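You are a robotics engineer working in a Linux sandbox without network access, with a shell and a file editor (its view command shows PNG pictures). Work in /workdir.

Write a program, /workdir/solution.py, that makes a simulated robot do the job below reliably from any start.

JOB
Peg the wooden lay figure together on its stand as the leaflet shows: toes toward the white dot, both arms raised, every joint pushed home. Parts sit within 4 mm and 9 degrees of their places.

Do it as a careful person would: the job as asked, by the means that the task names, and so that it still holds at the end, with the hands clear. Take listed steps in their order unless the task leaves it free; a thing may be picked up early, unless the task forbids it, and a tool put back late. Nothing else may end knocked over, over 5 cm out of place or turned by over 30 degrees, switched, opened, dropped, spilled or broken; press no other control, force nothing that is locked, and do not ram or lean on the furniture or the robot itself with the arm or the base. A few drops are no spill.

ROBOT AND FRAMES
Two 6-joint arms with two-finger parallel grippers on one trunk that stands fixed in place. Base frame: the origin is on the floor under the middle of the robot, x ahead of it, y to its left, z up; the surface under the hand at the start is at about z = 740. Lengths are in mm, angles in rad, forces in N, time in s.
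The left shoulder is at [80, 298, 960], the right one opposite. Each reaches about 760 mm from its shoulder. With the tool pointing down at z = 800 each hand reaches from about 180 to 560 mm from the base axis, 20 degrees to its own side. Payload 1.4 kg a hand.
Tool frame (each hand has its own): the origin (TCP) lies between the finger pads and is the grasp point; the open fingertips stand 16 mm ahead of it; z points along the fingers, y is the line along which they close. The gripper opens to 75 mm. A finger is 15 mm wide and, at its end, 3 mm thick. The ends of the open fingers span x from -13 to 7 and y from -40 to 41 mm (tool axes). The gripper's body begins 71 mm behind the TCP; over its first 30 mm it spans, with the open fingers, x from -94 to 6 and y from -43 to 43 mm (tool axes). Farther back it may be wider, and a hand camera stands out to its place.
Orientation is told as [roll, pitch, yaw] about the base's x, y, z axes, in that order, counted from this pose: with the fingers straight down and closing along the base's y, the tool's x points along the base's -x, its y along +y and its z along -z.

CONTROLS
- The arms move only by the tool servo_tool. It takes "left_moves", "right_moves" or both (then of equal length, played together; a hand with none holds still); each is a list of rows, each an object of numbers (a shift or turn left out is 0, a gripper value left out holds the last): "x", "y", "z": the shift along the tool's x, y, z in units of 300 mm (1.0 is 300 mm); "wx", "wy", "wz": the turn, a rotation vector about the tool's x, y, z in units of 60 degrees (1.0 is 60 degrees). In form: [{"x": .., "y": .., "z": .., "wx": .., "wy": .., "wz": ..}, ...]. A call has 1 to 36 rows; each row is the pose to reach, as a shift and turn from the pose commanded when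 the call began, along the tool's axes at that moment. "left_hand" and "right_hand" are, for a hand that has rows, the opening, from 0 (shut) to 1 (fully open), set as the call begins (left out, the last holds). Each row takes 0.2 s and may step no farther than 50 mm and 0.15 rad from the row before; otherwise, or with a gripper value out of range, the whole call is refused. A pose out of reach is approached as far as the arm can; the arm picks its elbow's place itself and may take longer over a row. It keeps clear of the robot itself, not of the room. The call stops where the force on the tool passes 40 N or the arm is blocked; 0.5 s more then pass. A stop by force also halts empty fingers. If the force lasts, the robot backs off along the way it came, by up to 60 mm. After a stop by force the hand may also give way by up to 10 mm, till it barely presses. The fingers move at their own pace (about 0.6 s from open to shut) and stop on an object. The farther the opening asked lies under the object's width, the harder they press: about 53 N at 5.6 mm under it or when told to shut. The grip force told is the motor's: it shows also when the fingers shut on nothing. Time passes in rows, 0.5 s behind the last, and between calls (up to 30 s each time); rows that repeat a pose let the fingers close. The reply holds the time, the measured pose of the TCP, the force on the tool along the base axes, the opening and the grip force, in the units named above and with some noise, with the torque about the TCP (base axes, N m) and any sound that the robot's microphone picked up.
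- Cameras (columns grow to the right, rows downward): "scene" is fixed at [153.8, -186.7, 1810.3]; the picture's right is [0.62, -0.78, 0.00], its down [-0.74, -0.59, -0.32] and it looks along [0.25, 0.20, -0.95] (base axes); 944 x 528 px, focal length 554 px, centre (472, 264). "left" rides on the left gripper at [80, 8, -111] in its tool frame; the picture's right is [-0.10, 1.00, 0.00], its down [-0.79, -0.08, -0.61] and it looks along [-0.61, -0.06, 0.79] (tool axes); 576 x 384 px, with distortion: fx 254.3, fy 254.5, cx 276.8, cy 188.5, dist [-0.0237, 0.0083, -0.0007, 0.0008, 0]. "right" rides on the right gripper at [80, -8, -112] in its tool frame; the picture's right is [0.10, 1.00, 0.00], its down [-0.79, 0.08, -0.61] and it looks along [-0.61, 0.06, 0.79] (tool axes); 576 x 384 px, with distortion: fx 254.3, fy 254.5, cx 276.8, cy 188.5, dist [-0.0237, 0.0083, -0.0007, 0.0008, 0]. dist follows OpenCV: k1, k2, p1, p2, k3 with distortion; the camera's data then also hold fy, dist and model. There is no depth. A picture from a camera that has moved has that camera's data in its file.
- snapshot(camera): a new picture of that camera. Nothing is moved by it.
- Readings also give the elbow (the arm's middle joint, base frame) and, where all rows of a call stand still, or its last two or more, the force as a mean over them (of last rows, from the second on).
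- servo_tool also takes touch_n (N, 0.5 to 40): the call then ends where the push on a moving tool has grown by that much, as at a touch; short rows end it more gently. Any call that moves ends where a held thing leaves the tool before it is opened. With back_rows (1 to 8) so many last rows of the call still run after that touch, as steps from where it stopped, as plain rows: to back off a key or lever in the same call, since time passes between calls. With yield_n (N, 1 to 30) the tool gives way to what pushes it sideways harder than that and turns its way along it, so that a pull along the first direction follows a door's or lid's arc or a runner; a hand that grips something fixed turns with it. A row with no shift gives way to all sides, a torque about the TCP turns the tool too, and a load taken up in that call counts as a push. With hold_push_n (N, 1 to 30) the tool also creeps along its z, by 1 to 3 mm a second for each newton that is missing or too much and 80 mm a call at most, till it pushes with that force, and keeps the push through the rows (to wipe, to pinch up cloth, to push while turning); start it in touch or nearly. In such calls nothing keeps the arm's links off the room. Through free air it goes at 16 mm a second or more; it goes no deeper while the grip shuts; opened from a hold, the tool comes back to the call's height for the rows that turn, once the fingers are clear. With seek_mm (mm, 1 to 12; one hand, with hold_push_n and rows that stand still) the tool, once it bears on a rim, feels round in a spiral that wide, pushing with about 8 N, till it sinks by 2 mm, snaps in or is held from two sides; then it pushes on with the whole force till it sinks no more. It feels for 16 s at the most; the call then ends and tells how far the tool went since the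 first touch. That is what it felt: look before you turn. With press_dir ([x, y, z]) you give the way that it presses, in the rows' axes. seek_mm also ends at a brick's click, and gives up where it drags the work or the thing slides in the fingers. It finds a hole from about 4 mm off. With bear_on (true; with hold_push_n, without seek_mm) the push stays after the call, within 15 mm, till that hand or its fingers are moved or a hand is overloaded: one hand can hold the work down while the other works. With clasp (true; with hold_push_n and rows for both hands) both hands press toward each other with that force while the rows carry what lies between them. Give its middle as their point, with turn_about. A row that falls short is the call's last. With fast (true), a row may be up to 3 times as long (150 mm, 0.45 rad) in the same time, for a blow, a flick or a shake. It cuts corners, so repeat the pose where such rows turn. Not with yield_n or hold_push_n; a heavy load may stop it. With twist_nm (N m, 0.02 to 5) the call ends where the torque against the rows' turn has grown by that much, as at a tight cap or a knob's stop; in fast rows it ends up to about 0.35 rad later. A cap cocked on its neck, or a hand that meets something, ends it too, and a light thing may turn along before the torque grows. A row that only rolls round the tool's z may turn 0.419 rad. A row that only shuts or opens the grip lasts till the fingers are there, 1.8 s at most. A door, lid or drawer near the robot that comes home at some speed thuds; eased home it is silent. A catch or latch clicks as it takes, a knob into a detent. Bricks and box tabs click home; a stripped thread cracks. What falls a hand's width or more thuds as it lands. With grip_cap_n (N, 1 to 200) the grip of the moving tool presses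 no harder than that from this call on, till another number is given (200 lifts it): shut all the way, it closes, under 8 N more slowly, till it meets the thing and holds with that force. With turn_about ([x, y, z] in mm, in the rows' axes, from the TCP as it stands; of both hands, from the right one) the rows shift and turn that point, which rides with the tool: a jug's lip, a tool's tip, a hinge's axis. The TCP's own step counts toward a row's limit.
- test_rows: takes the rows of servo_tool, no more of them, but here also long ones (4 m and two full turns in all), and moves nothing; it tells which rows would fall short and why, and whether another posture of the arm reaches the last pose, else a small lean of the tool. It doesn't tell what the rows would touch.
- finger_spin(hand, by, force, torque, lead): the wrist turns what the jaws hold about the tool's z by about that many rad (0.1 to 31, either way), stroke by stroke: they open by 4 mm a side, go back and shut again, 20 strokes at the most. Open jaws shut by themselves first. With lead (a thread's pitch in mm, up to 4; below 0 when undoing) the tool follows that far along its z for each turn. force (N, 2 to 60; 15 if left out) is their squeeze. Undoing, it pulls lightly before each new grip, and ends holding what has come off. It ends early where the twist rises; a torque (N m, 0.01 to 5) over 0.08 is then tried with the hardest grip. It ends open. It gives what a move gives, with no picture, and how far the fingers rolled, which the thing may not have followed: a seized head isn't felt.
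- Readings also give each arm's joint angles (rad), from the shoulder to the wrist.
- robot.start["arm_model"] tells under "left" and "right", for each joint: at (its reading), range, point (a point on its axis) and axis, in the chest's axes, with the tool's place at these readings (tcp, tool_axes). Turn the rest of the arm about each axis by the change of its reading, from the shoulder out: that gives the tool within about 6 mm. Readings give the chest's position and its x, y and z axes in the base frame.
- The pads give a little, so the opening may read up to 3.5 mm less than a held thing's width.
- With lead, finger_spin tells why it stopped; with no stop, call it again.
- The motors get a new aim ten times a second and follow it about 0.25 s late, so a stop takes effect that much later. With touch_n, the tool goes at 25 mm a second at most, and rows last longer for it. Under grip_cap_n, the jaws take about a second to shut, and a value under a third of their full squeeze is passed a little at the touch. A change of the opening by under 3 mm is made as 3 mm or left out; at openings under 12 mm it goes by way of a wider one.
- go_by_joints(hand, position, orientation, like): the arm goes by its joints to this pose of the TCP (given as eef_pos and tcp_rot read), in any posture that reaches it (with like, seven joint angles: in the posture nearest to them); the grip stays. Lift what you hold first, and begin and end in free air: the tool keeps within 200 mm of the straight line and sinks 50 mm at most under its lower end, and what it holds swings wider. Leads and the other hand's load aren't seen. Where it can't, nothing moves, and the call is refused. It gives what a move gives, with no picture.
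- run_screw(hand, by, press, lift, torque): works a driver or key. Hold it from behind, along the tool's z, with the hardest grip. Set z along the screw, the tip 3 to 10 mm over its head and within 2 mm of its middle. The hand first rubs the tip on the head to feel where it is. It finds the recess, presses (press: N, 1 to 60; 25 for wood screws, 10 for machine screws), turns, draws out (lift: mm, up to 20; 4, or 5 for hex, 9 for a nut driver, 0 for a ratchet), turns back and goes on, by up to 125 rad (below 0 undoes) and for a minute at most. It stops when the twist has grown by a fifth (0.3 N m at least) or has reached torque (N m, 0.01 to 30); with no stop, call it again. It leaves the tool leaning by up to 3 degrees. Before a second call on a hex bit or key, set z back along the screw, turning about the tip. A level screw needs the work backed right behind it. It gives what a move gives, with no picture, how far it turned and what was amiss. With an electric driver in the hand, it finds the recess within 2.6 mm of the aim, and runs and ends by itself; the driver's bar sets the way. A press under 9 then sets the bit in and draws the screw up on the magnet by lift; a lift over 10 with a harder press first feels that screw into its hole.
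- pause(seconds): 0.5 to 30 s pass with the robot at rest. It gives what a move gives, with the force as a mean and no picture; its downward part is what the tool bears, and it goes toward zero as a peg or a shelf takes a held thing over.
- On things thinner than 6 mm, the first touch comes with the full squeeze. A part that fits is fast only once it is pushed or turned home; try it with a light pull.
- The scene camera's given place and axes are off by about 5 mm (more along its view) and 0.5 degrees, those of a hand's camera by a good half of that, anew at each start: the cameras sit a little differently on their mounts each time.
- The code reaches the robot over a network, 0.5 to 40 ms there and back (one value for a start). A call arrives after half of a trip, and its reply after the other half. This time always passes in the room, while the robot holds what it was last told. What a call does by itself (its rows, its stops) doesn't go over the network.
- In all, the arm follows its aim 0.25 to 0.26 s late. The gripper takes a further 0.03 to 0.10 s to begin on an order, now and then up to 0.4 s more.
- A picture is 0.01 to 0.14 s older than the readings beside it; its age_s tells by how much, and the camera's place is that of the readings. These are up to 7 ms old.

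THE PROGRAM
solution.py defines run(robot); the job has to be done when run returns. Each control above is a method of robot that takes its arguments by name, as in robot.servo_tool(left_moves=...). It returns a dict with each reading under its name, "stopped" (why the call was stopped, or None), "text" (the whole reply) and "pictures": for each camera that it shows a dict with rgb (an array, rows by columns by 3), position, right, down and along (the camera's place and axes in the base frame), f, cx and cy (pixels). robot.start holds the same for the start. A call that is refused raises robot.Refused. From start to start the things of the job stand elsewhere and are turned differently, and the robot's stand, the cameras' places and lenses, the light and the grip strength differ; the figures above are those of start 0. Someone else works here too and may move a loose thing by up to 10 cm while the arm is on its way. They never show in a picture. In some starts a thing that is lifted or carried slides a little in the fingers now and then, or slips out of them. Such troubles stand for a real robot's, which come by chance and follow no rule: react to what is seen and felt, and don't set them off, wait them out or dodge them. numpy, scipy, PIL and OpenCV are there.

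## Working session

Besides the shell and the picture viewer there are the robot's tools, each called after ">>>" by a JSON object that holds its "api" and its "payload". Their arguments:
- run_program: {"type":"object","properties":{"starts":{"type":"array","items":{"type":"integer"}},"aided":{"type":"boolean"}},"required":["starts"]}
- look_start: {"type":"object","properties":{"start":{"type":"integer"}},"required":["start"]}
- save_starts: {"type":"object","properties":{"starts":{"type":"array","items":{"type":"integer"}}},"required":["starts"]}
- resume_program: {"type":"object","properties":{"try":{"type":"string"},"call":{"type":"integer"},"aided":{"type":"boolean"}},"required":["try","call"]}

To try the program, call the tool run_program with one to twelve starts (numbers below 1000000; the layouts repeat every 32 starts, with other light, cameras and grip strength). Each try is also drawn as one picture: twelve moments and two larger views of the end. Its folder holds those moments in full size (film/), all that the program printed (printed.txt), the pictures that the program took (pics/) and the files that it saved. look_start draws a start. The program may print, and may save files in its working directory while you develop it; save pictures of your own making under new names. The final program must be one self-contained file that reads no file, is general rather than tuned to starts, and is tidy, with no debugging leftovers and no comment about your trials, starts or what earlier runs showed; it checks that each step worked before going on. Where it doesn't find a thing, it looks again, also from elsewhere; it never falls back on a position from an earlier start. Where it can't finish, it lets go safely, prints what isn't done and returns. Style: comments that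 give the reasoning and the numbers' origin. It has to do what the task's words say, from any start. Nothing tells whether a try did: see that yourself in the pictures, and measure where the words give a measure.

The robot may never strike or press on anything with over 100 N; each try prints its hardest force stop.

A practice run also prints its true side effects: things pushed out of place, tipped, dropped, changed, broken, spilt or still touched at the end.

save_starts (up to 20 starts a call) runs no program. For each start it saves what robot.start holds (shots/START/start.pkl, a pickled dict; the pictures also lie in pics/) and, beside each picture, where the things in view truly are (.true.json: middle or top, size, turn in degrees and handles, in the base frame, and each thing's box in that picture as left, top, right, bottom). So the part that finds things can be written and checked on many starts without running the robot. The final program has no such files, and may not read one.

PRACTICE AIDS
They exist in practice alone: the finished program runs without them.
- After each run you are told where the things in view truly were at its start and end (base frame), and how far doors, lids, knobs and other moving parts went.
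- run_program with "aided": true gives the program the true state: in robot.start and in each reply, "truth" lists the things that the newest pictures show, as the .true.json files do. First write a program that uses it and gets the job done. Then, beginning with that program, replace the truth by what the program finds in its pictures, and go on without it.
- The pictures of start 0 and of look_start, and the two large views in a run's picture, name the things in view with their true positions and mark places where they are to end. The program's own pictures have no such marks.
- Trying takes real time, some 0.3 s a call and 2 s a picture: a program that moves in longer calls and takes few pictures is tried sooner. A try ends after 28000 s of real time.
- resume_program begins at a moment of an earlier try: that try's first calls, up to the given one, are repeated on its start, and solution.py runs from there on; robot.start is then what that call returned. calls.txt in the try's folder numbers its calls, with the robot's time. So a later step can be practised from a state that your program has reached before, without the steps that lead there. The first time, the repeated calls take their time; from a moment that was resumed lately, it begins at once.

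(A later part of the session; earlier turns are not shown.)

```bash
cd /workdir; wc -l src/*.py; cat src/s9_job.py
```

```text
    40 src/s0_head.py
   164 src/s1_geom.py
    95 src/s2_view.py
   240 src/s3_calib.py
   199 src/s4_shapes.py
   135 src/s5_fit.py
   268 src/s5s_search.py
   412 src/s6_hand.py
   373 src/s7_plan.py
   272 src/s8_bench.py
   344 src/s9_job.py
   199 src/s9z_run.py
  2741 total
# ---------------------------------------------------------------------------------------------
# Handling parts: taking, passing, putting down and pegging on
# ---------------------------------------------------------------------------------------------

# How far (mm, degrees) a held part may be from where it is expected: after a long way, after a short one.
ARRIVED, NUDGED = np.array([2, 2, 2, 2.5, 2.5, 3]), np.array([1.5, 1.5, 1.5, 1, 1, 2])


def entry(step):
    """How far above its seat a part meets the rod or its peg."""
    return {PELVIS: 18., FOOT: 10., ARM: 13.}.get(STEPS[step][0], 12.)


class Handling(Bench):
    def __init__(self, robot):
        super().__init__(robot)
        # How often each step's part has been let go on the figure, and whether that has to be looked over.
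        self.tries, self.in_doubt = collections.Counter(), False

    def base(self, step):
        """What a step's part goes on; None if that isn't seated yet."""
        return self.stand if STEPS[step][1] is None else self.seated.get(STEPS[step][1])

    def home(self, step):
        """A part's place in a figure without twist. What the torso bears goes by where that stands."""
        _, below, place, angle = STEPS[step]
        base = self.plumb if below is None else self.home(below)
        if below in self.seated and STEPS[below][0] is TORSO:
            base = placed(base, self.seated[below].pose[:3, 3])
        return base @ shift(*place) @ turn(2, angle)

    def slot(self, step):
        """The same on the peg as it stands, which the play of the joints below lets stray by some mm."""
        base = self.base(step)
        return placed(self.home(step), carry(base.pose, STEPS[step][2])) if base else self.home(step)

    def mouth(self, step):
        """Where a part goes onto its peg: a shoulder's square peg is turned with the torso, which has play."""
        below = STEPS[step][1]
        twisted = gap(self.home(below), self.base(step).pose)[5] if STEPS[step][0] is ARM else 0
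        return self.slot(step) @ turn(2, (twisted - np.clip(twisted, -2, 2)) * DEG)

    def sight_part(self, hand, part, learn):
        """Finds a part anew in one picture, and with it the hand's own place."""
        view, part.spread = self.look(hand, learn=learn), AT_REST
        refit(part, [view], self.loose + self.figure, keep_views=True)
        hand.adopt(view)

    def measure_hold(self, hand, spread=IN_GRIP):
        """Finds the part in the fingers with the hand's own camera."""
        view, part = self.look(hand), hand.held
        view.cov = np.eye(6) * 1e-6
        part.pose, part.spread = hand.pose @ hand.hold, spread
        refit(part, [view], self.figure)
        hand.note_hold()

    def observe(self, part, spread, arrived=(), earlier=()):
        """Fits a part and the figure near it to a picture from each hand; some have only just arrived."""
        views = {hand: self.look(hand, learn=hand in arrived) for hand in self.hands}
        for view in views.values():
            view.cov = view.cov + np.diag([.5, .5, .5, .1, .1, .1]) ** 2
        holder = next((hand for hand in self.hands if hand.held is part), None)
        if holder:
            part.pose = holder.pose @ holder.hold
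        part.spread = np.array(spread, float)
        near = [body for body in self.figure
                if body is not part and norm(body.centre - part.centre) < body.shape.radius + 130]
        rest = self.loose + [body for body in self.figure if body not in near + [part]]
        pictures = [*views.values(), *earlier]
        for hand, view in views.items():
            step = shift(*sidestep(view, near, [part] + near + rest))
            view.pose, part.pose = step @ view.pose, step @ part.pose if hand is holder else part.pose
        if holder:
            # How far the holder stands off along its own line of sight shows from the side.
            way = unit(part.centre - views[holder].pose[:3, 3])
            step = shift(*-way * (way @ sidestep(views[holder.other], [part], [part] + near + rest)))
            views[holder].pose, part.pose = step @ views[holder].pose, step @ part.pose
        fit([part] + near, pictures, rest, (8, 5, 3.5, 2.5, 1.5, 1.5) if arrived else (5, 3, 1.5, 1.5), keep_views=True)
        if holder and part.support < 0.65:
            # It may have slid in the fingers.
            part.spread = 1.5 * IN_GRIP
            refit(part, pictures, near + rest)
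        for hand, view in views.items():
            hand.adopt(view)
        if holder:
            holder.note_hold()
        return views

    def drawn_back(self, hand, tool, distance):
        """The way to a part and from it: along the fingers while the other hand holds it, else slanting up."""
        return tool @ shift(z=-distance) if hand.other.held else backed(tool, distance)

    def wedge(self, hand, part, tool):
        """Jams the open fingers' front edges on the torso where it tapers by under 20 degrees. They are
        sent only a little way, so that they can't shoot it off if they slip."""
        for _ in range(3):
            hand.move(placed(tool, carry(part.pose, 29 * UP)) @ shift(8, 0, -14), 2)
            hand.set_opening(68.5, 6)
            if not hand.empty:
                return
            hand.set_opening(75)
            hand.move(tool, 4)
            self.sight_part(hand, part, False)

    def grip(self, hand, part, leg):
        hand.move(self.drawn_back(hand, part.pose @ leg.grasp, 12))
        self.sight_part(hand, part, False)
        if part.support < 0.3 and part.points > 30 and not hand.other.held:
            self.let_go(hand, leg.opening)
            raise Trouble(f'the {part.shape.name} is no longer there')
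        for _ in range(2):
            if norm(gap(hand.pose, part.pose @ leg.grasp)[:3]) > 1.5:
                hand.move(part.pose @ leg.grasp, 6)
        if on_taper(part.shape, leg.width):
            self.wedge(hand, part, part.pose @ leg.grasp)
        else:
            hand.set_opening(0, 15 if leg.rough else 200)
        # The pads give by up to 3.5 mm. A peg that reads its full 6 mm is square, and caught by its corners.
        if hand.empty or not (leg.rough or -4.5 < hand.width - leg.width < min(4.5, 0.2 * (leg.width - 6))):
            closed = hand.width
            self.let_go(hand, leg.opening)
            raise Trouble(f'the fingers closed to {closed} mm on the {part.shape.name}, not to {leg.width:.0f}')
        hand.held, hand.rough = part, leg.rough
        hand.note_hold()

    def let_go(self, hand, opening=None):
        hand.held = None
        hand.set_opening(min(opening or hand.width + 1.5 + NARROW, 75))
        hand.move(self.drawn_back(hand, hand.pose, BACK), 10, 0.3)

    def pick(self, part, leg):
        """Takes a part, unless a last look from close by shows that it has been moved."""
        hand, before = leg.hand, part.pose
        tool = hand.aim = part.pose @ leg.grasp
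        self.make_room(hand, [tool, backed(tool, BACK), shift(z=LIFT) @ tool])
        self.travel(hand, hand.cal.solve(backed(tool, BACK)), leg.opening)
        self.sight_part(hand, part, True)
        if part.there and moved(before, part.pose):
            return False
        self.loose.remove(part)
        self.last_seen = [part.centre]
        if not part.there:
            hand.failed.append(tool)
            return False
        self.grip(hand, part, leg)
        hand.move(shift(z=LIFT) @ hand.pose, 4 if leg.rough else 9, 0.5)
        self.measure_hold(hand, PINCHED if leg.rough else IN_GRIP)
        return True

    def put_down(self, hand, pose):
        part = hand.held
        tool = hand.aim = pose @ inv(hand.hold)
        self.make_room(hand, [tool, backed(tool, BACK), shift(z=LIFT) @ tool])
        self.travel(hand, hand.cal.solve(shift(z=LIFT) @ tool))
        self.measure_hold(hand)
        hand.move(shift(z=6) @ pose @ inv(hand.hold))
        hand.slide(pose @ inv(hand.hold))
        part.pose = pose
        self.last_seen = [part.centre]
        self.let_go(hand)
        self.sight_part(hand, part, False)
        if part.there and any(abs(rest[2, :3] - pose[2, :3]).max() < 0.01 for rest in part.shape.rests):
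            self.loose.append(part)

    def lay_aside(self, hand):
        """Lets a part go 3 mm above a free spot, as near to a resting tilt as the fingers can hold it."""
        shape, space, pitches = hand.held.shape, self.space(hand, alone=True), np.arange(0, 1.01, .1)
        points = np.r_[jaw_points(hand.width), carry(hand.hold, shape.corners)]
        tilts = np.arccos((tool_axes(0, pitches) @ hand.hold)[:, 2, 2])
        misfit = np.min([abs(tilts - np.arccos(rest[2, 2])) for rest in shape.rests[:2]], 0)
        for pitch, spot in itertools.product(pitches[np.argsort(misfit)], free_spots(space.balls, shape.radius)):
            tool = shift(*spot) @ tool_axes(heading_to(hand, np.r_[spot, 0]), pitch)
            tools = np.array([shift(z=z - carry(tool, points)[:, 2].min()) @ tool for z in (3, LIFT)])
            joints = hand.cal.solve(tools)
            if slack(joints).min() > 0.08 and space.clearance(joints, hand.width + NARROW, hand.load).min() > 1:
                with contextlib.suppress(NoWay):
                    self.make_room(hand, tools)
                    self.travel(hand, joints[1])
                    hand.move(tools[0], 5)
                    self.last_seen = [tools[0, :3, 3]]
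                    return self.let_go(hand)
        raise Trouble(f'the {shape.name} can be put down nowhere')

    def hand_over(self, leg):
        giver, taker, part = leg.hand, leg.relay.hand, leg.hand.held
        taker.aim = leg.relay.pose @ leg.relay.grasp
        self.make_room(giver, [leg.pose @ inv(giver.hold)])
        self.travel(giver, giver.cal.solve(leg.pose @ inv(giver.hold)))
        self.travel(taker, taker.cal.solve(leg.pose @ leg.relay.grasp @ shift(z=-BACK)), leg.relay.opening)
        self.observe(part, 1.5 * ARRIVED, self.hands)
        taker.move(part.pose @ leg.relay.grasp @ shift(z=-28))
        self.observe(part, NUDGED)
        if part.support < THERE:
            taker.move(taker.pose @ shift(z=28 - BACK))
            raise Trouble(f'the {part.shape.name} does not show in the {giver.name} hand')
        self.grip(taker, part, leg.relay)
        self.let_go(giver)
        self.measure_hold(taker)

    def telling(self, view, part, joint):
        """How much a picture tells about a joint: it takes outline points on both sides of it."""
        near = [body for body in self.figure if norm(body.centre - joint) < body.shape.radius + 30]
        everything = [part] + self.figure + self.loose
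        seen = [carry(body.pose, visible_outline(view, body, everything)[0]) for body in [part] + near]
        above, *below = [(norm(points - joint) < 45).sum() for points in seen]
        return 1 / (1 / (above + .1) + 1 / (sum(below) + .1))

    def post(self, hand, tools, joint, eye):
        """A posture from which the other hand's camera sees a joint across the line of sight from eye."""
        watcher, part = hand.other, Body(hand.held.shape, tools[0] @ hand.hold)
        space = self.space(watcher, alone=True)
        space.balls = np.concatenate([space.balls] + [hand.bulk(q) + [0, 0, 0, 5] for q in hand.cal.solve(tools)])
        swing, dip, distance = grid(np.arange(-70, 71, 10), (-10, 0, 10, 20, 30, 42, 54), (190, 225, 265, 310, 360)).T
        heading = heading_to(watcher, joint) + swing * DEG
        poses = sight(watcher, joint, distance, heading, dip * DEG, 15 * DEG)
        joints = watcher.cal.solve(poses)
        known = unit((joint - eye)[:2])
        across = abs(np.cos(heading) * known[1] - np.sin(heading) * known[0])
        merits = (across + .1) * np.cos(dip * DEG) / distance / (1 + 0.1 * norm(joints - watcher.joints))
        order = np.argsort(-merits)
        order = order[slack(joints[order]) > 0.08]
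        order = order[space.clearance(joints[order], 75) > 16][:30]
        if not len(order):
            raise NoWay(f'the {watcher.name} camera finds no place to watch from')
        view = copy.copy(watcher.lens)
        view.own_jaws = [Body(jaw_shape(75, False), inv(watcher.cal.mount))]
        view.other_jaws = [Body(jaw_shape(round(hand.width), True), tools[0])]

        def worth(k):
            view.pose = poses[k] @ watcher.cal.mount
            return merits[k] * np.sqrt(self.telling(view, part, joint))

        return joints[max(order, key=worth)]

    def seat(self, hand, step, pose):
        """Lowers the held part onto its peg. Both cameras guide it, since the socket only catches
        the peg within about 1.5 mm and the loose figure gives way to a part that has missed."""
        part, watcher, top = hand.held, hand.other, entry(step)
        twist, joint = turn(2, gap(self.slot(step), pose)[5] * DEG), self.slot(step)[:3, 3] + top * UP

        def tool(z, slot=None):
            return (self.mouth(step) if slot is None else slot) @ shift(z=z) @ twist @ inv(hand.hold)

        def error():
            return gap(self.mouth(step), part.pose @ inv(twist))

        def seen():
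            """A part that misses its peg tips the figure, and then the fit loses one of the two."""
            return part.support > THERE and self.base(step).support > 0.9 * THERE

        def line_up(second_look):
            """Hovers over the peg, and tells whether the pictures have come to show the part in line with it."""
            for k in range(5):
                hand.creep(shift(*short) @ tool(top + 5), way)
                views = self.observe(part, NUDGED)
                # One camera alone can't tell how far the peg is; then it looks from two places.
                if not seen() or k == 0 and (second_look or self.telling(views[hand], part, joint) < 8):
                    with contextlib.suppress(NoWay):
                        self.travel(watcher, self.post(hand, tools, joint, views[watcher].pose[:3, 3]), 75)
                        self.observe(part, ARRIVED, [watcher], [views[watcher]])
                if not seen() and k > 1:
                    raise Trouble(f'the {part.shape.name} and its peg do not both show')
                miss, leeway = error(), 1 + 0.2 * max(k - 2, 0)
                if seen() and norm(miss[:2] - short @ self.home(step)[:3, :2]) < leeway and \
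                        norm(miss[3:5]) < 1.5 * leeway and (abs(miss[5]) < 2.5 * leeway or part.shape.period < np.pi):
                    return True
            return False

        def thread(slot):
            """Goes 5 mm down the peg, and tells whether the part has come along."""
            resting, lean = [body.pose for body in self.figure], short
            for _ in range(3 if rigid else 1):
                hand.slide(shift(*lean) @ tool(top - 5, slot))
                self.observe(part, NUDGED)
                miss = error()
                if miss[2] < top - 2.7:
                    break
                off = slot[:3, :2] @ miss[:2]
                lean = lean - off * min(1.3, 3 / norm(off))
            for body, rest in zip(self.figure, resting):
                body.pose = rest
            return seen() and miss[2] < top - 2.7

        def push_home(slot):
            """Goes all the way down, and tells whether the part is there. The square pegs' play adds up
            to 6 mm at the hands, so each part of an arm also swings that arm into line."""
            goal = slot
            for _ in range(4):
                hand.slide(tool(0, goal))
                self.observe(part, NUDGED)
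                if part.shape in (ARM, FOREARM, HAND):
                    goal = placed(self.home(step), np.r_[self.home(step)[:2, 3], slot[2, 3]])
                down, stray = seen() and error()[2] < 2.5, gap(goal, part.pose @ inv(twist))
                if down and norm(stray[:2]) < 1.3 and (abs(stray[5]) < 1.5 or part.shape.period < np.pi):
                    break
            return down

        # Legs and arms come in from the outside, away from the rod and the head.
        aside = shift(*10 * unit(joint[:2]) * (10 < norm(joint[:2]) < 50))
        tools = np.array([tool(top + 5), tool(0), aside @ tool(top + 14), backed(tool(0), BACK)])
        hand.aim = tools[1]
        post = self.post(hand, tools, joint, (tools[0] @ hand.cal.mount)[:3, 3])
        self.make_room(hand, tools)
        self.travel(hand, hand.cal.solve(tools[2]))
        self.travel(watcher, post, 75)
        self.observe(part, ARRIVED, self.hands)
        # Each joint comes up to its place the way that it will go on down the peg, or else the way that it leans.
        above, down = hand.cal.solve(tools[:2])
        way = np.where(SIDEWAYS, np.where(hand.reading[6:] < 0, -1, 1), np.sign(down - above))
        # A part that is held up slips outward, and it jams on the near side of the chamfer. So it aims short.
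        rigid = STEPS[step][1] is None
        short = np.r_[-(0.9 if rigid else 0.5) * hand.skid(joint), 0]
        short *= min(1, 0.8 / norm(short))
        if part.shape in (ARM, FOREARM, HAND):
            # Here it is the peg that gives way, since the lightest touch leans the figure outward.
            short = np.r_[0.6 * unit(joint[:2]), 0]
        for attempt in range(6):
            if line_up(attempt in (2, 4)):
                slot = self.mouth(step)
                if thread(slot) and push_home(slot):
                    break
                hand.slide(tool(top + 7, slot), 4)
        else:
            raise Trouble(f'the {part.shape.name} does not find its peg')
        part.pose, self.seated[step] = self.slot(step), part
        self.tries[step] += 1
        self.in_doubt |= len(self.seated) == len(STEPS)
        self.let_go(hand)
        self.observe(part, (1, 1, 2, 1.5, 1.5, 3))
        if not self.is_home(step):
            raise Trouble(f'the {part.shape.name} does not show in its place')

    def is_home(self, step):
        """Whether a part, as last fitted, sits well inside the 4 mm and 9 degrees that are allowed."""
        part = self.seated[step]
        miss, part.spread = gap(self.slot(step), part.pose), WOBBLE
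        if part.shape.period < np.pi:
            # Its own turn tells nothing, or too little; what goes on top follows the figure's.
            part.pose, part.spread, miss[5] = part.pose @ turn(2, -miss[5] * DEG), WOBBLE * [1, 1, 1, 1, 1, .01], 0
        # A hand also tells whether its arm is swung out of line. Setting that right again and again gains nothing.
        swung = part.shape is HAND and norm(gap(self.home(step), part.pose)[:2]) > 2.1 + 0.5 * self.tries[step]
        return part.support > THERE and norm(miss[:3]) < 2.7 and norm(miss[3:]) < 7 and not swung
```

```bash
cd /workdir; cat src/s6_hand.py
```

```text
# ---------------------------------------------------------------------------------------------
# The arms: their bulk, and moving them despite soft, sticky joints
# ---------------------------------------------------------------------------------------------

def ball_row(a, b, radius, count):
    return np.c_[np.linspace(a, b, count), np.full(count, radius)]


def ball_gap(a, a_radii, b, b_radii):
    """The least distance between two sets of balls, or between the sets of two stacks."""
    square = (a ** 2).sum(-1)[..., None] + (b ** 2).sum(-1)[..., None, :] - 2 * a @ np.swapaxes(b, -1, -2)
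    return (np.sqrt(np.maximum(square, 0)) - a_radii[:, None] - b_radii).min((-2, -1))


# A finger is a wedge. By its z in the tool frame: how far it reaches toward -x, and its thickness.
WEDGE_Z = (-50, -42, -31, -22, -11, 0, 10, 16)
WEDGE_X = (-94, -66, -52, -44, -34, -24, -15, -8)
WEDGE_THICK = (23.5, 21, 16, 12.5, 8.2, 5.7, 3.8, 3)
# Balls (x, y, z, radius) that cover the links, by joint frame, as seen with the other hand's camera.
LINK_BALLS = {0: np.array([(0, 0, -50, 46)]),
              1: ball_row((0, 0, 0), (0, 0, 264), 46, 6),
              2: ball_row((-50, 0, 40), (-60, 0, 245), 42, 6),
              3: np.array([(0, 0, 35, 42), (-48, 0, 68, 44), (-78, 0, 68, 44)]),
              6: np.r_[ball_row((-45, 0, -100), (-45, 0, -185), 32, 4), [(-85, 0, -93, 20)],
                       ball_row((-5, 0, -120), (65, 0, -120), 12, 5)]}
CAMERA_BALL = np.array([84, 8, -119, 17])
# So many of these balls make the shoulder and upper arm, and so many the arm as far as the wrist.
UPPER_ARM, TO_WRIST = 7, 16
# The plate that both arms stand on, in the base frame, with 10 mm to spare.
TRUNK_LOW, TRUNK_HIGH = np.array([-200, -445, 790]), np.array([178, 445, 880])

# The stand's disc and the ring of blocks that hold it: radius and height.
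STAND_TIERS = ((65, 20), (84, 8))
# A run-up that takes each joint through its play and moves the tool by a few mm.
RUN_UP = np.array([.4, .25, .25, .5, .6, .8]) * DEG
# Shoulder and elbow have this much more friction when they lift the outstretched arm.
LIFTING = np.array([0, .3, .3, 0, 0, 0]) * DEG
SIDEWAYS = np.array([True, False, False, False, True, True])
# N m per rad, as measured by pressing on the mat. The wrist is by far the softest.
STIFFNESS = np.array([380., 400., 330., 12., 12., 12.])
# Roughly how much room each joint sweeps as it turns, and the range of postures that detours go through.
SWEEP = np.array([2, 2, 1.5, 1, 1, .7])
EASY_POSTURES = np.array([(-1.2, -.5, .7, -1., -1.3, -1.9), (1.2, 1.3, 2.3, 1.4, 1.3, 1.9)])


def jaw_distance(p, opening, solid=False):
    """The distance of points, in the tool frame, from the fingers and the gripper's front; with
    solid, the room between the fingers counts as theirs."""
    x, z, out = p[..., 0], p[..., 2], abs(p[..., 1]) - opening / 2
    beyond = np.stack([np.maximum(x - 6.5, 0.75 * (np.interp(z, WEDGE_Z, WEDGE_X) - x)),
                       np.maximum(-out - 99 * solid, 0.94 * (out - np.interp(z, WEDGE_Z, WEDGE_THICK))),
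                       np.maximum(z - 16.5, -60 - z)], -1)
    finger = norm(np.maximum(beyond, 0)) + np.minimum(beyond.max(-1), 0)
    wide = max(45, opening / 2 + 24)
    return np.minimum(finger, box_distance(p, np.array([-96, -wide, -86]), np.array([7, wide, -49])))


@functools.lru_cache(64)
def jaw_points(opening, across=2):
    """Points along the edges of the fingers and the gripper's front; with more across, on the faces too."""
    half, wide = opening / 2, max(45, opening / 2 + 24)
    points = [(x, s * (half + y), z) for z, back, thick in zip(WEDGE_Z, WEDGE_X, WEDGE_THICK)
              for x in np.linspace(6.5, back, across) for y in (0, thick) for s in (1, -1) if y or z > -20]
    return np.array(points + list(itertools.product((-96, -45, 7), (-wide, 0, wide), (-49, -86))), float)


@functools.cache
def jaw_shape(opening, whole):
    """The gripper as it hides things in pictures: its fingers and front, or the whole of it."""
    points = jaw_points(opening)
    pieces = [points[(points[:, 1] * s > 0) & (points[:, 2] > -45)] for s in (1, -1)]
    pieces.append(points[points[:, 2] < -45])
    if whole:
        pieces += [block((-80, -34, -215), (-10, 34, -86)), block((-10, -25, -138), (102, 25, -100))]
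    return Shape('gripper', 0, [], *[Piece(corners, OTHER) for corners in pieces])


def subdivide(path, step, swing):
    """The joint path with points between, at most step mm and swing rad apart at the tool."""
    path = np.asarray(path)
    out = [path[:1]]
    for a, b in zip(path[:-1], path[1:]):
        tools = forward(np.linspace(a, b, 9))
        moves = gap(tools[:-1], tools[1:])
        size = max(8 * norm(moves[:, :3]).max() / step, 8 * norm(moves[:, 3:]).max() * DEG / swing,
                   abs(b - a).max() / (1.3 * swing))
        out.append(np.linspace(a, b, int(np.ceil(max(size, 1))) + 1)[1:])
    return np.concatenate(out)


class Hand:
    """One arm. It is moved by true joint angles, which become rows for the robot's own kinematics."""

    def __init__(self, robot, name):
        self.robot, self.name, self.side = robot, name, SIDE[name]
        self.cal = Calibration(self.side)
        first_joint = robot.start['arm_model'][name]['point'][0]
        self.base = shift(*np.round(robot.start['chest position']) + [first_joint[0], first_joint[1], 0])
        self.command = self.told_pose(robot.start)
        self.reading = np.r_[backward(inv(self.base) @ self.command), np.zeros(6)]
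        # How far each joint stops short of its command, going down and going up; learnt while moving.
        self.friction = np.tile(np.array([.2, .25, .25, .6, .55, .6]) * DEG, (2, 1))
        self.other, self.astray, self.lens = None, False, View(robot.start['pictures'][name])
        # The part in the fingers, its pose in the tool frame, and whether it is only roughly pinched.
        self.held, self.hold, self.rough = None, None, False
        # What pictures have shown the calibration to miss in this posture, in the tool frame.
        self.drift = np.eye(4)
        # The tool pose that the hand is making for, and those at which something has gone wrong.
        self.aim, self.failed = None, []
        self.note(robot.start)

    def told_pose(self, reply):
        M = shift(*reply[self.name + '_eef_pos'])
        M[:3, :3] = Rotation.from_euler('xyz', reply[self.name + '_tcp_rot']).as_matrix() @ np.diag([-1, 1, -1])
        return M

    def leaned(self, reading, q):
        """The reading after the motors have gone to q: they cross their play before the links follow."""
        return np.r_[q, np.clip(reading[6:] + (q - reading[:6]) / self.cal.play, -1, 1)]

    def note(self, reply):
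        a, s = reply[self.name + '_joint angles'], -self.side
        q = np.array([s * a[0], a[1], a[3], a[4], s * (a[5] - np.pi / 2), s * a[6]])
        by_pose = backward(inv(self.base) @ self.told_pose(reply))
        self.reading = self.leaned(self.reading, (q + by_pose) / 2 if abs(q - by_pose).max() < 0.005 else q)
        self.angles = list(a)
        self.width = reply[self.name + '_grip_width']
        self.squeeze = reply[self.name + '_finger_force']

    @property
    def joints(self):
        return self.cal.joints(self.reading)

    @property
    def pose(self):
        return self.cal.tool(self.joints) @ self.drift

    @property
    def load(self):
        """The held part as balls in the tool frame."""
        return np.zeros((0, 4)) if self.held is None else moved_balls(self.hold, self.held.shape.balls)

    @property
    def empty(self):
        return self.width < 2 or self.squeeze < 2

    @property
    def from_base(self):
        return self.cal.root @ inv(self.base)

    def look(self, picture=None):
        """A new picture, placed by the calibration. Its camera data are the finest reading there is."""
        view = View(picture or self.robot.snapshot(camera=self.name)['pictures'][self.name])
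        self.reading = self.leaned(self.reading, backward(inv(self.base) @ view.told @ inv(nominal_mount(self.side))))
        view.hand, view.reading = self, self.reading
        self.cal.place(view)
        return view

    def adopt(self, view):
        """Takes the pose of the newest picture for the true one."""
        self.drift = inv(self.cal.tool(self.joints)) @ view.pose @ inv(self.cal.mount)

    def note_hold(self):
        """Notes how the held part lies in the fingers. The waist ball's outline tells too little of
        its turn, but the pads have set its square peg parallel to them."""
        self.hold = inv(self.pose) @ self.held.pose
        if self.held.shape is WAIST and self.width < 8:
            self.hold = self.hold @ turn(2, wrap(np.arctan2(self.hold[1, 1], self.hold[1, 0]), np.pi / 2))
            self.held.pose = self.pose @ self.hold

    def balls(self, joints):
        frames = link_frames(joints)
        balls = [(frames[k], b) for k, b in LINK_BALLS.items()]
        balls.append((frames[6], CAMERA_BALL[None] * [1, self.side, 1, 1]))
        return (np.concatenate([carry(self.cal.root @ F, b[:, :3]) for F, b in balls], -2),
                np.concatenate([b[:, 3] for _, b in balls]))

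    def bulk(self, joints=None):
        """The whole arm and its load as balls, for the other arm to keep away from."""
        joints = self.joints if joints is None else joints
        centres, radii = self.balls(joints)
        jaws = jaw_points(self.width)
        at_tool = np.r_[np.c_[jaws, np.full(len(jaws), 8.)], self.load]
        return np.r_[np.c_[centres, radii], moved_balls(self.cal.tool(joints), at_tool)]

    def skid(self, point):
        """How far (mm) a point of the tool slips sideways for each mm that an obstacle holds it up."""
        J = self.cal.root[:3, :3] @ jacobian(self.joints, carry(inv(self.cal.root), point))[:3]
        give = J / STIFFNESS @ J[2]
        return give[:2] / give[2]

    def send(self, commands, opening=None, **options):
        """Plays motor angles, one set to a row; returns the last reply."""
        if opening is not None:
            options[self.name + '_hand'] = float(np.clip(opening / 75, 0, 1))
        commands = subdivide(np.r_[backward(inv(self.base) @ self.command)[None], commands], 48, 0.145)[1:]
        poses = self.base @ forward(commands)
        for first in range(0, len(poses), 36):
            batch = poses[first:first + 36]
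            rows = [dict(zip(('x', 'y', 'z', 'wx', 'wy', 'wz'), map(float, v)))
                    for v in gap(self.command, batch) / [300, 300, 300, 60, 60, 60]]
            reply = self.robot.servo_tool(**{self.name + '_moves': rows}, **options)
            self.command = batch[-1]
            # A stop of one arm sets the command of both to where they are.
            for hand in (self, self.other) if 'pose is now the measured' in reply['text'] else ():
                hand.command = hand.told_pose(reply)
            if 'out of reach' in reply['text'] and not reply['stopped']:
                self.command, self.astray = self.told_pose(reply), True
                reply['stopped'] = 'out of reach'
            if reply['stopped']:
                break
        return reply

    def anchor(self):
        """Rows count from the commanded pose, which is not told after a row fell short. This sets it."""
        self.astray = False
        angles = Rotation.from_matrix(self.command[:3, :3] @ np.diag([-1, 1, -1])).as_euler('xyz')
        try:
            self.note(self.robot.go_by_joints(hand=self.name, position=self.command[:3, 3].tolist(),
                                              orientation=angles.tolist(), like=self.angles))
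        except self.robot.Refused:
            self.astray = True

    def plan_motors(self, path):
        """For each step of a path: the command that overcomes friction and play, and the reading to come."""
        reading, joints, commands = self.reading, self.joints, []
        for goal, bend in zip(path, self.cal.bend(path)):
            way = np.clip((goal - joints) / (0.04 * DEG), -1, 1)
            lean = reading[6:] + abs(way) * (np.sign(way) - reading[6:])
            reading, joints = np.r_[goal - bend + self.cal.play * lean, lean], goal
            commands.append(reading[:6] + way * np.where(way > 0, self.friction[1], self.friction[0]))
        return np.array(commands), reading, way

    def follow(self, rows, opening=None, learn=0.2):
        """Goes through true joint angles, one set to a row, and comes to rest at the last."""
        commands, expected, way = self.plan_motors(rows)
        reply = self.send(np.r_[commands, commands[-1:]], opening)
        if not reply['stopped']:
            self.reading = expected
        self.note(reply)
        if self.held and reply['stopped']:
            # The fingers take a moment to shut on nothing.
            self.note(self.robot.pause(seconds=1.5))
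        if self.held and self.empty:
            raise Slipped(f'the {self.held.shape.name} has left the {self.name} hand')
        if reply['stopped']:
            raise Trouble(f'the {self.name} arm {reply["stopped"]}')
        short = (expected[:6] - self.reading[:6]) * way
        if abs(short).max() < DEG:
            self.friction += learn * short * np.array([way < -0.9, way > 0.9])

    def line(self, goal, spacing, share=1.):
        """The joint path along the straight line to a tool pose, of which a share has to be in reach."""
        start = self.pose
        way = gap(start, goal)
        count = int(np.ceil(max(norm(way[:3]) / spacing, norm(way[3:]) / 4, 1)))
        path = self.cal.solve(start @ motion(way * np.linspace(0, 1, count + 1)[1:, None]) @ inv(self.drift))
        path = path[np.minimum.accumulate(slack(path)) > -0.03]
        if len(path) < share * count:
            raise NoWay(f'the {self.name} arm does not reach')
        return path

    def move(self, goal, spacing=12., share=1.):
        self.follow(self.line(goal, spacing, share))

    def creep(self, goal, way):
        """A short move in free air that ends with each joint going the given way. Play and friction
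        then act alike each time, so what a picture has told of the arm's error goes on holding."""
        joints = self.line(goal, np.inf)[-1]
        for _ in range(3):
            self.follow(joints - np.outer([1, 1, 0.4, 0], way * RUN_UP + (way > 0) * LIFTING), learn=0.4)
            miss = self.pose[:3, 3] - goal[:3, 3]
            if norm(miss[:2]) < 0.8 and abs(miss[2]) < 2.5:
                break

    def slide(self, goal, spacing=2.5):
        """A slow move along a peg. The joints that set the tool sideways don't turn back across
        their play for the sake of a fraction of a millimetre."""
        path, joints = self.line(goal, spacing), self.joints
        held_back = SIDEWAYS & ((path[-1] - joints) * self.reading[6:] < 0) & (abs(path[-1] - joints) < RUN_UP / 2)
        self.follow(np.where(held_back, joints, path), learn=0)

    def set_opening(self, opening, squeeze=200):
        """Moves the fingers alone: a row that stands still lasts until they are there. A squeeze (N)
        of 200 is as hard as they can."""
        still = np.tile(backward(inv(self.base) @ self.command), (1 if squeeze == 200 else 8, 1))
        self.note(self.send(still, opening, grip_cap_n=squeeze))


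class Space:
    """What one arm has to keep clear of: balls, the table, the mat, the leaflet and the trunk."""

    def __init__(self, hand, balls, leaflet):
        self.hand, self.balls = hand, balls
        # Whether the fingers have to stay over the mat as well.
        self.fenced = False
        self.boxes = [(np.eye(4), np.array([-900, -900, -100]), np.array([900, 900, TABLE_Z])),
                      (np.eye(4), np.r_[MAT_LOW, -100], np.r_[MAT_HIGH, 0]),
                      (inv(hand.from_base), TRUNK_LOW, TRUNK_HIGH),
                      leaflet]

    def clearance(self, joints, opening, load=None, solid=True, walls=True):
        """The least distance (mm) for each posture. The load is balls in the tool frame.

        The calibration is poorer away from the fingers, so the links count as 4 mm nearer."""
        hand = self.hand
        least = np.empty(len(joints))
        for first in range(0, len(joints), 400):
            some = joints[first:first + 400]
            tools = hand.cal.tool(some)
            centres, radii = hand.balls(some)
            radii = radii + 4
            if load is not None:
                centres, radii = np.concatenate([centres, carry(tools, load[:, :3])], 1), np.r_[radii, load[:, 3]]
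            # The upper arm stands on the trunk, so it is left out of what has to clear the walls.
            jaws = jaw_points(opening)
            points = np.concatenate([centres[:, UPPER_ARM:], carry(tools, jaws)], 1)
            sizes = np.r_[radii[UPPER_ARM:], np.zeros(len(jaws))]
            found = [np.full(len(some), 100.)]
            if self.fenced:
                found.append(-off_mat(tools[:, :3, 3]) / 2)
            if walls:
                # The hand against its own upper arm: no calibration comes in, so it needs less of a margin.
                wrist_on, upper = slice(TO_WRIST - UPPER_ARM, None), slice(UPPER_ARM)
                found.append(ball_gap(points[:, wrist_on], sizes[wrist_on], centres[:, upper], radii[upper]) + 14)
                found += [(box_distance(carry(M, points), low, high) - sizes).min(1) for M, low, high in self.boxes]
                found += [(np.maximum(norm(points[..., :2]) - radius, points[..., 2] - top) - sizes).min(1)
                          for radius, top in STAND_TIERS]
            near = cKDTree(points.reshape(-1, 3)[::2]).query(self.balls[:, :3])[0] - self.balls[:, 3]
            balls = self.balls[(near < 110) | (self.balls[:, 2] > 150)]
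            if len(balls):
                found.append((jaw_distance(carry(inv(tools), balls[:, :3]), opening, solid) - balls[:, 3]).min(1))
                found.append(ball_gap(centres, radii, balls[:, :3], balls[:, 3]))
            least[first:first + 400] = np.min(found, 0)
        return least

    def free(self, path, opening, load, margin):
        """Whether a joint path keeps the margin; near its ends it may be as tight as they are."""
        path = subdivide(path, 7, 0.04)
        if self.clearance(path[3::6], opening, load).min(initial=0) < -15:
            return False
        room = self.clearance(path, opening, load)
        steps = np.arange(len(path))
        allowed = np.minimum(margin, np.minimum(room[0] - 0.7 + 0.8 * steps, room[-1] - 0.7 + 0.8 * steps[::-1]))
        return (room >= allowed).all()

    def route(self, start, goal, opening, load, margin):
        """A joint path between two postures: straight if that is free, else the shortest detour found."""
        if self.free([start, goal], opening, load, margin):
            return np.array([start, goal])
        cal, random = self.hand.cal, np.random.default_rng(0)

        def retreats(joints):
            """Postures near an end: higher up, drawn back along the fingers, and so on."""
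            tool = cal.tool(joints)
            moves = np.r_[[UP * d for d in (40, 90, 150)], [-tool[:3, 2] * d for d in (50, 110)],
                          random.normal(0, 50, (30, 3)) + 30 * UP - 40 * tool[:3, 2]]
            options = cal.solve(placed(np.tile(tool, (len(moves), 1, 1)), tool[:3, 3] + moves))
            options = options[slack(options) > 0.03]
            options = (q for q in options[self.clearance(options, opening, load) > margin + 4]
                       if self.free([joints, q], opening, load, margin))
            return [joints] + list(itertools.islice(options, 7))

        folded = [None] + [np.array([q1, -0.2, 1.9, 0.9, 0, (start[5] + goal[5]) / 2])
                           for q1 in ((start[0] + goal[0]) / 2, start[0], goal[0], 0.3 * self.hand.side)]
        paths = [np.array([q for q in (start, a, via, b, goal) if q is not None])
                 for a, via, b in itertools.product(retreats(start), folded, retreats(goal))]
        paths.sort(key=lambda path: norm(np.diff(path, axis=0) * SWEEP).sum())
        for path in paths[1:]:
            path = path[np.r_[True, abs(np.diff(path, axis=0)).max(1) > 0]]
            if self.clearance((path[1:] + path[:-1]) / 2, opening, load).min() > 0 and \
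                    self.free(path, opening, load, margin):
                return path
        return None

    def wander(self, start, goal, opening, load, margin):
        """For a way out of a pocket: grows a tree of free postures from each end until the two meet."""
        random = np.random.default_rng(0)
        trees = [[(self.clearance(q[None], opening, load)[0], [q])] for q in (start, goal)]
        for k in range(160):
            ends = [np.array([path[-1] for _, path in tree]) for tree in trees]
            tree, nodes = trees[k % 2], ends[k % 2]
            aims = np.r_[random.uniform(*EASY_POSTURES, (10, 6)), random.choice(ends[1 - k % 2], 5),
                         random.choice(nodes, 15) + random.normal(0, .3, (15, 6))]
            near = cdist(aims * SWEEP, nodes * SWEEP).argmin(1)
            steps = 0.3 * unit((aims - nodes[near]) * SWEEP) / SWEEP
            ways = nodes[near, None] + steps[:, None] * np.linspace(0, 1, 9)[1:, None]
            rooms = self.clearance(ways.reshape(-1, 6), opening, load).reshape(len(ways), -1)
            for (room, path), q, along in zip([tree[i] for i in near], ways[:, -1], rooms):
                if along.min() > min(margin, room - 0.5) and slack(q) > 0.03 and norm(link_frames(q)[5][:2, 3]) > 130:
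                    tree.append((along[-1], path + [q]))
            i, j = np.unravel_index(cdist(*[q * SWEEP for q in ends]).argmin(), [len(q) for q in ends])
            if self.free([ends[0][i], ends[1][j]], opening, load, margin):
                rest, path = trees[0][i][1][1:] + trees[1][j][1][::-1], [start]
                while rest:
                    n = next((n for n in range(len(rest))[:0:-1]
                              if self.free([path[-1], rest[n]], opening, load, margin)), 0)
                    path, rest = path + [rest[n]], rest[n + 1:]
        return None

    def paced(self, path, opening, load):
        """Rows along a route. The arm trails its rows and so cuts corners: it goes slowly where there
        is little room, and each corner gets a row of its own."""
        rows = []
        for leg in zip(path[:-1], path[1:]):
            fine = subdivide(leg, 4, 0.0125)
            pace = np.clip(self.clearance(fine, opening, load) / 4.5, 3, 10)
            times = np.r_[0, np.cumsum(1 / pace[1:])]
            shares = np.interp(np.linspace(0, times[-1], int(times[-1]) + 2)[1:], times, np.linspace(0, 1, len(fine)))
            rows += list(leg[0] + np.outer(np.r_[shares, 1], leg[1] - leg[0]))
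        return np.array(rows[:-1])
```

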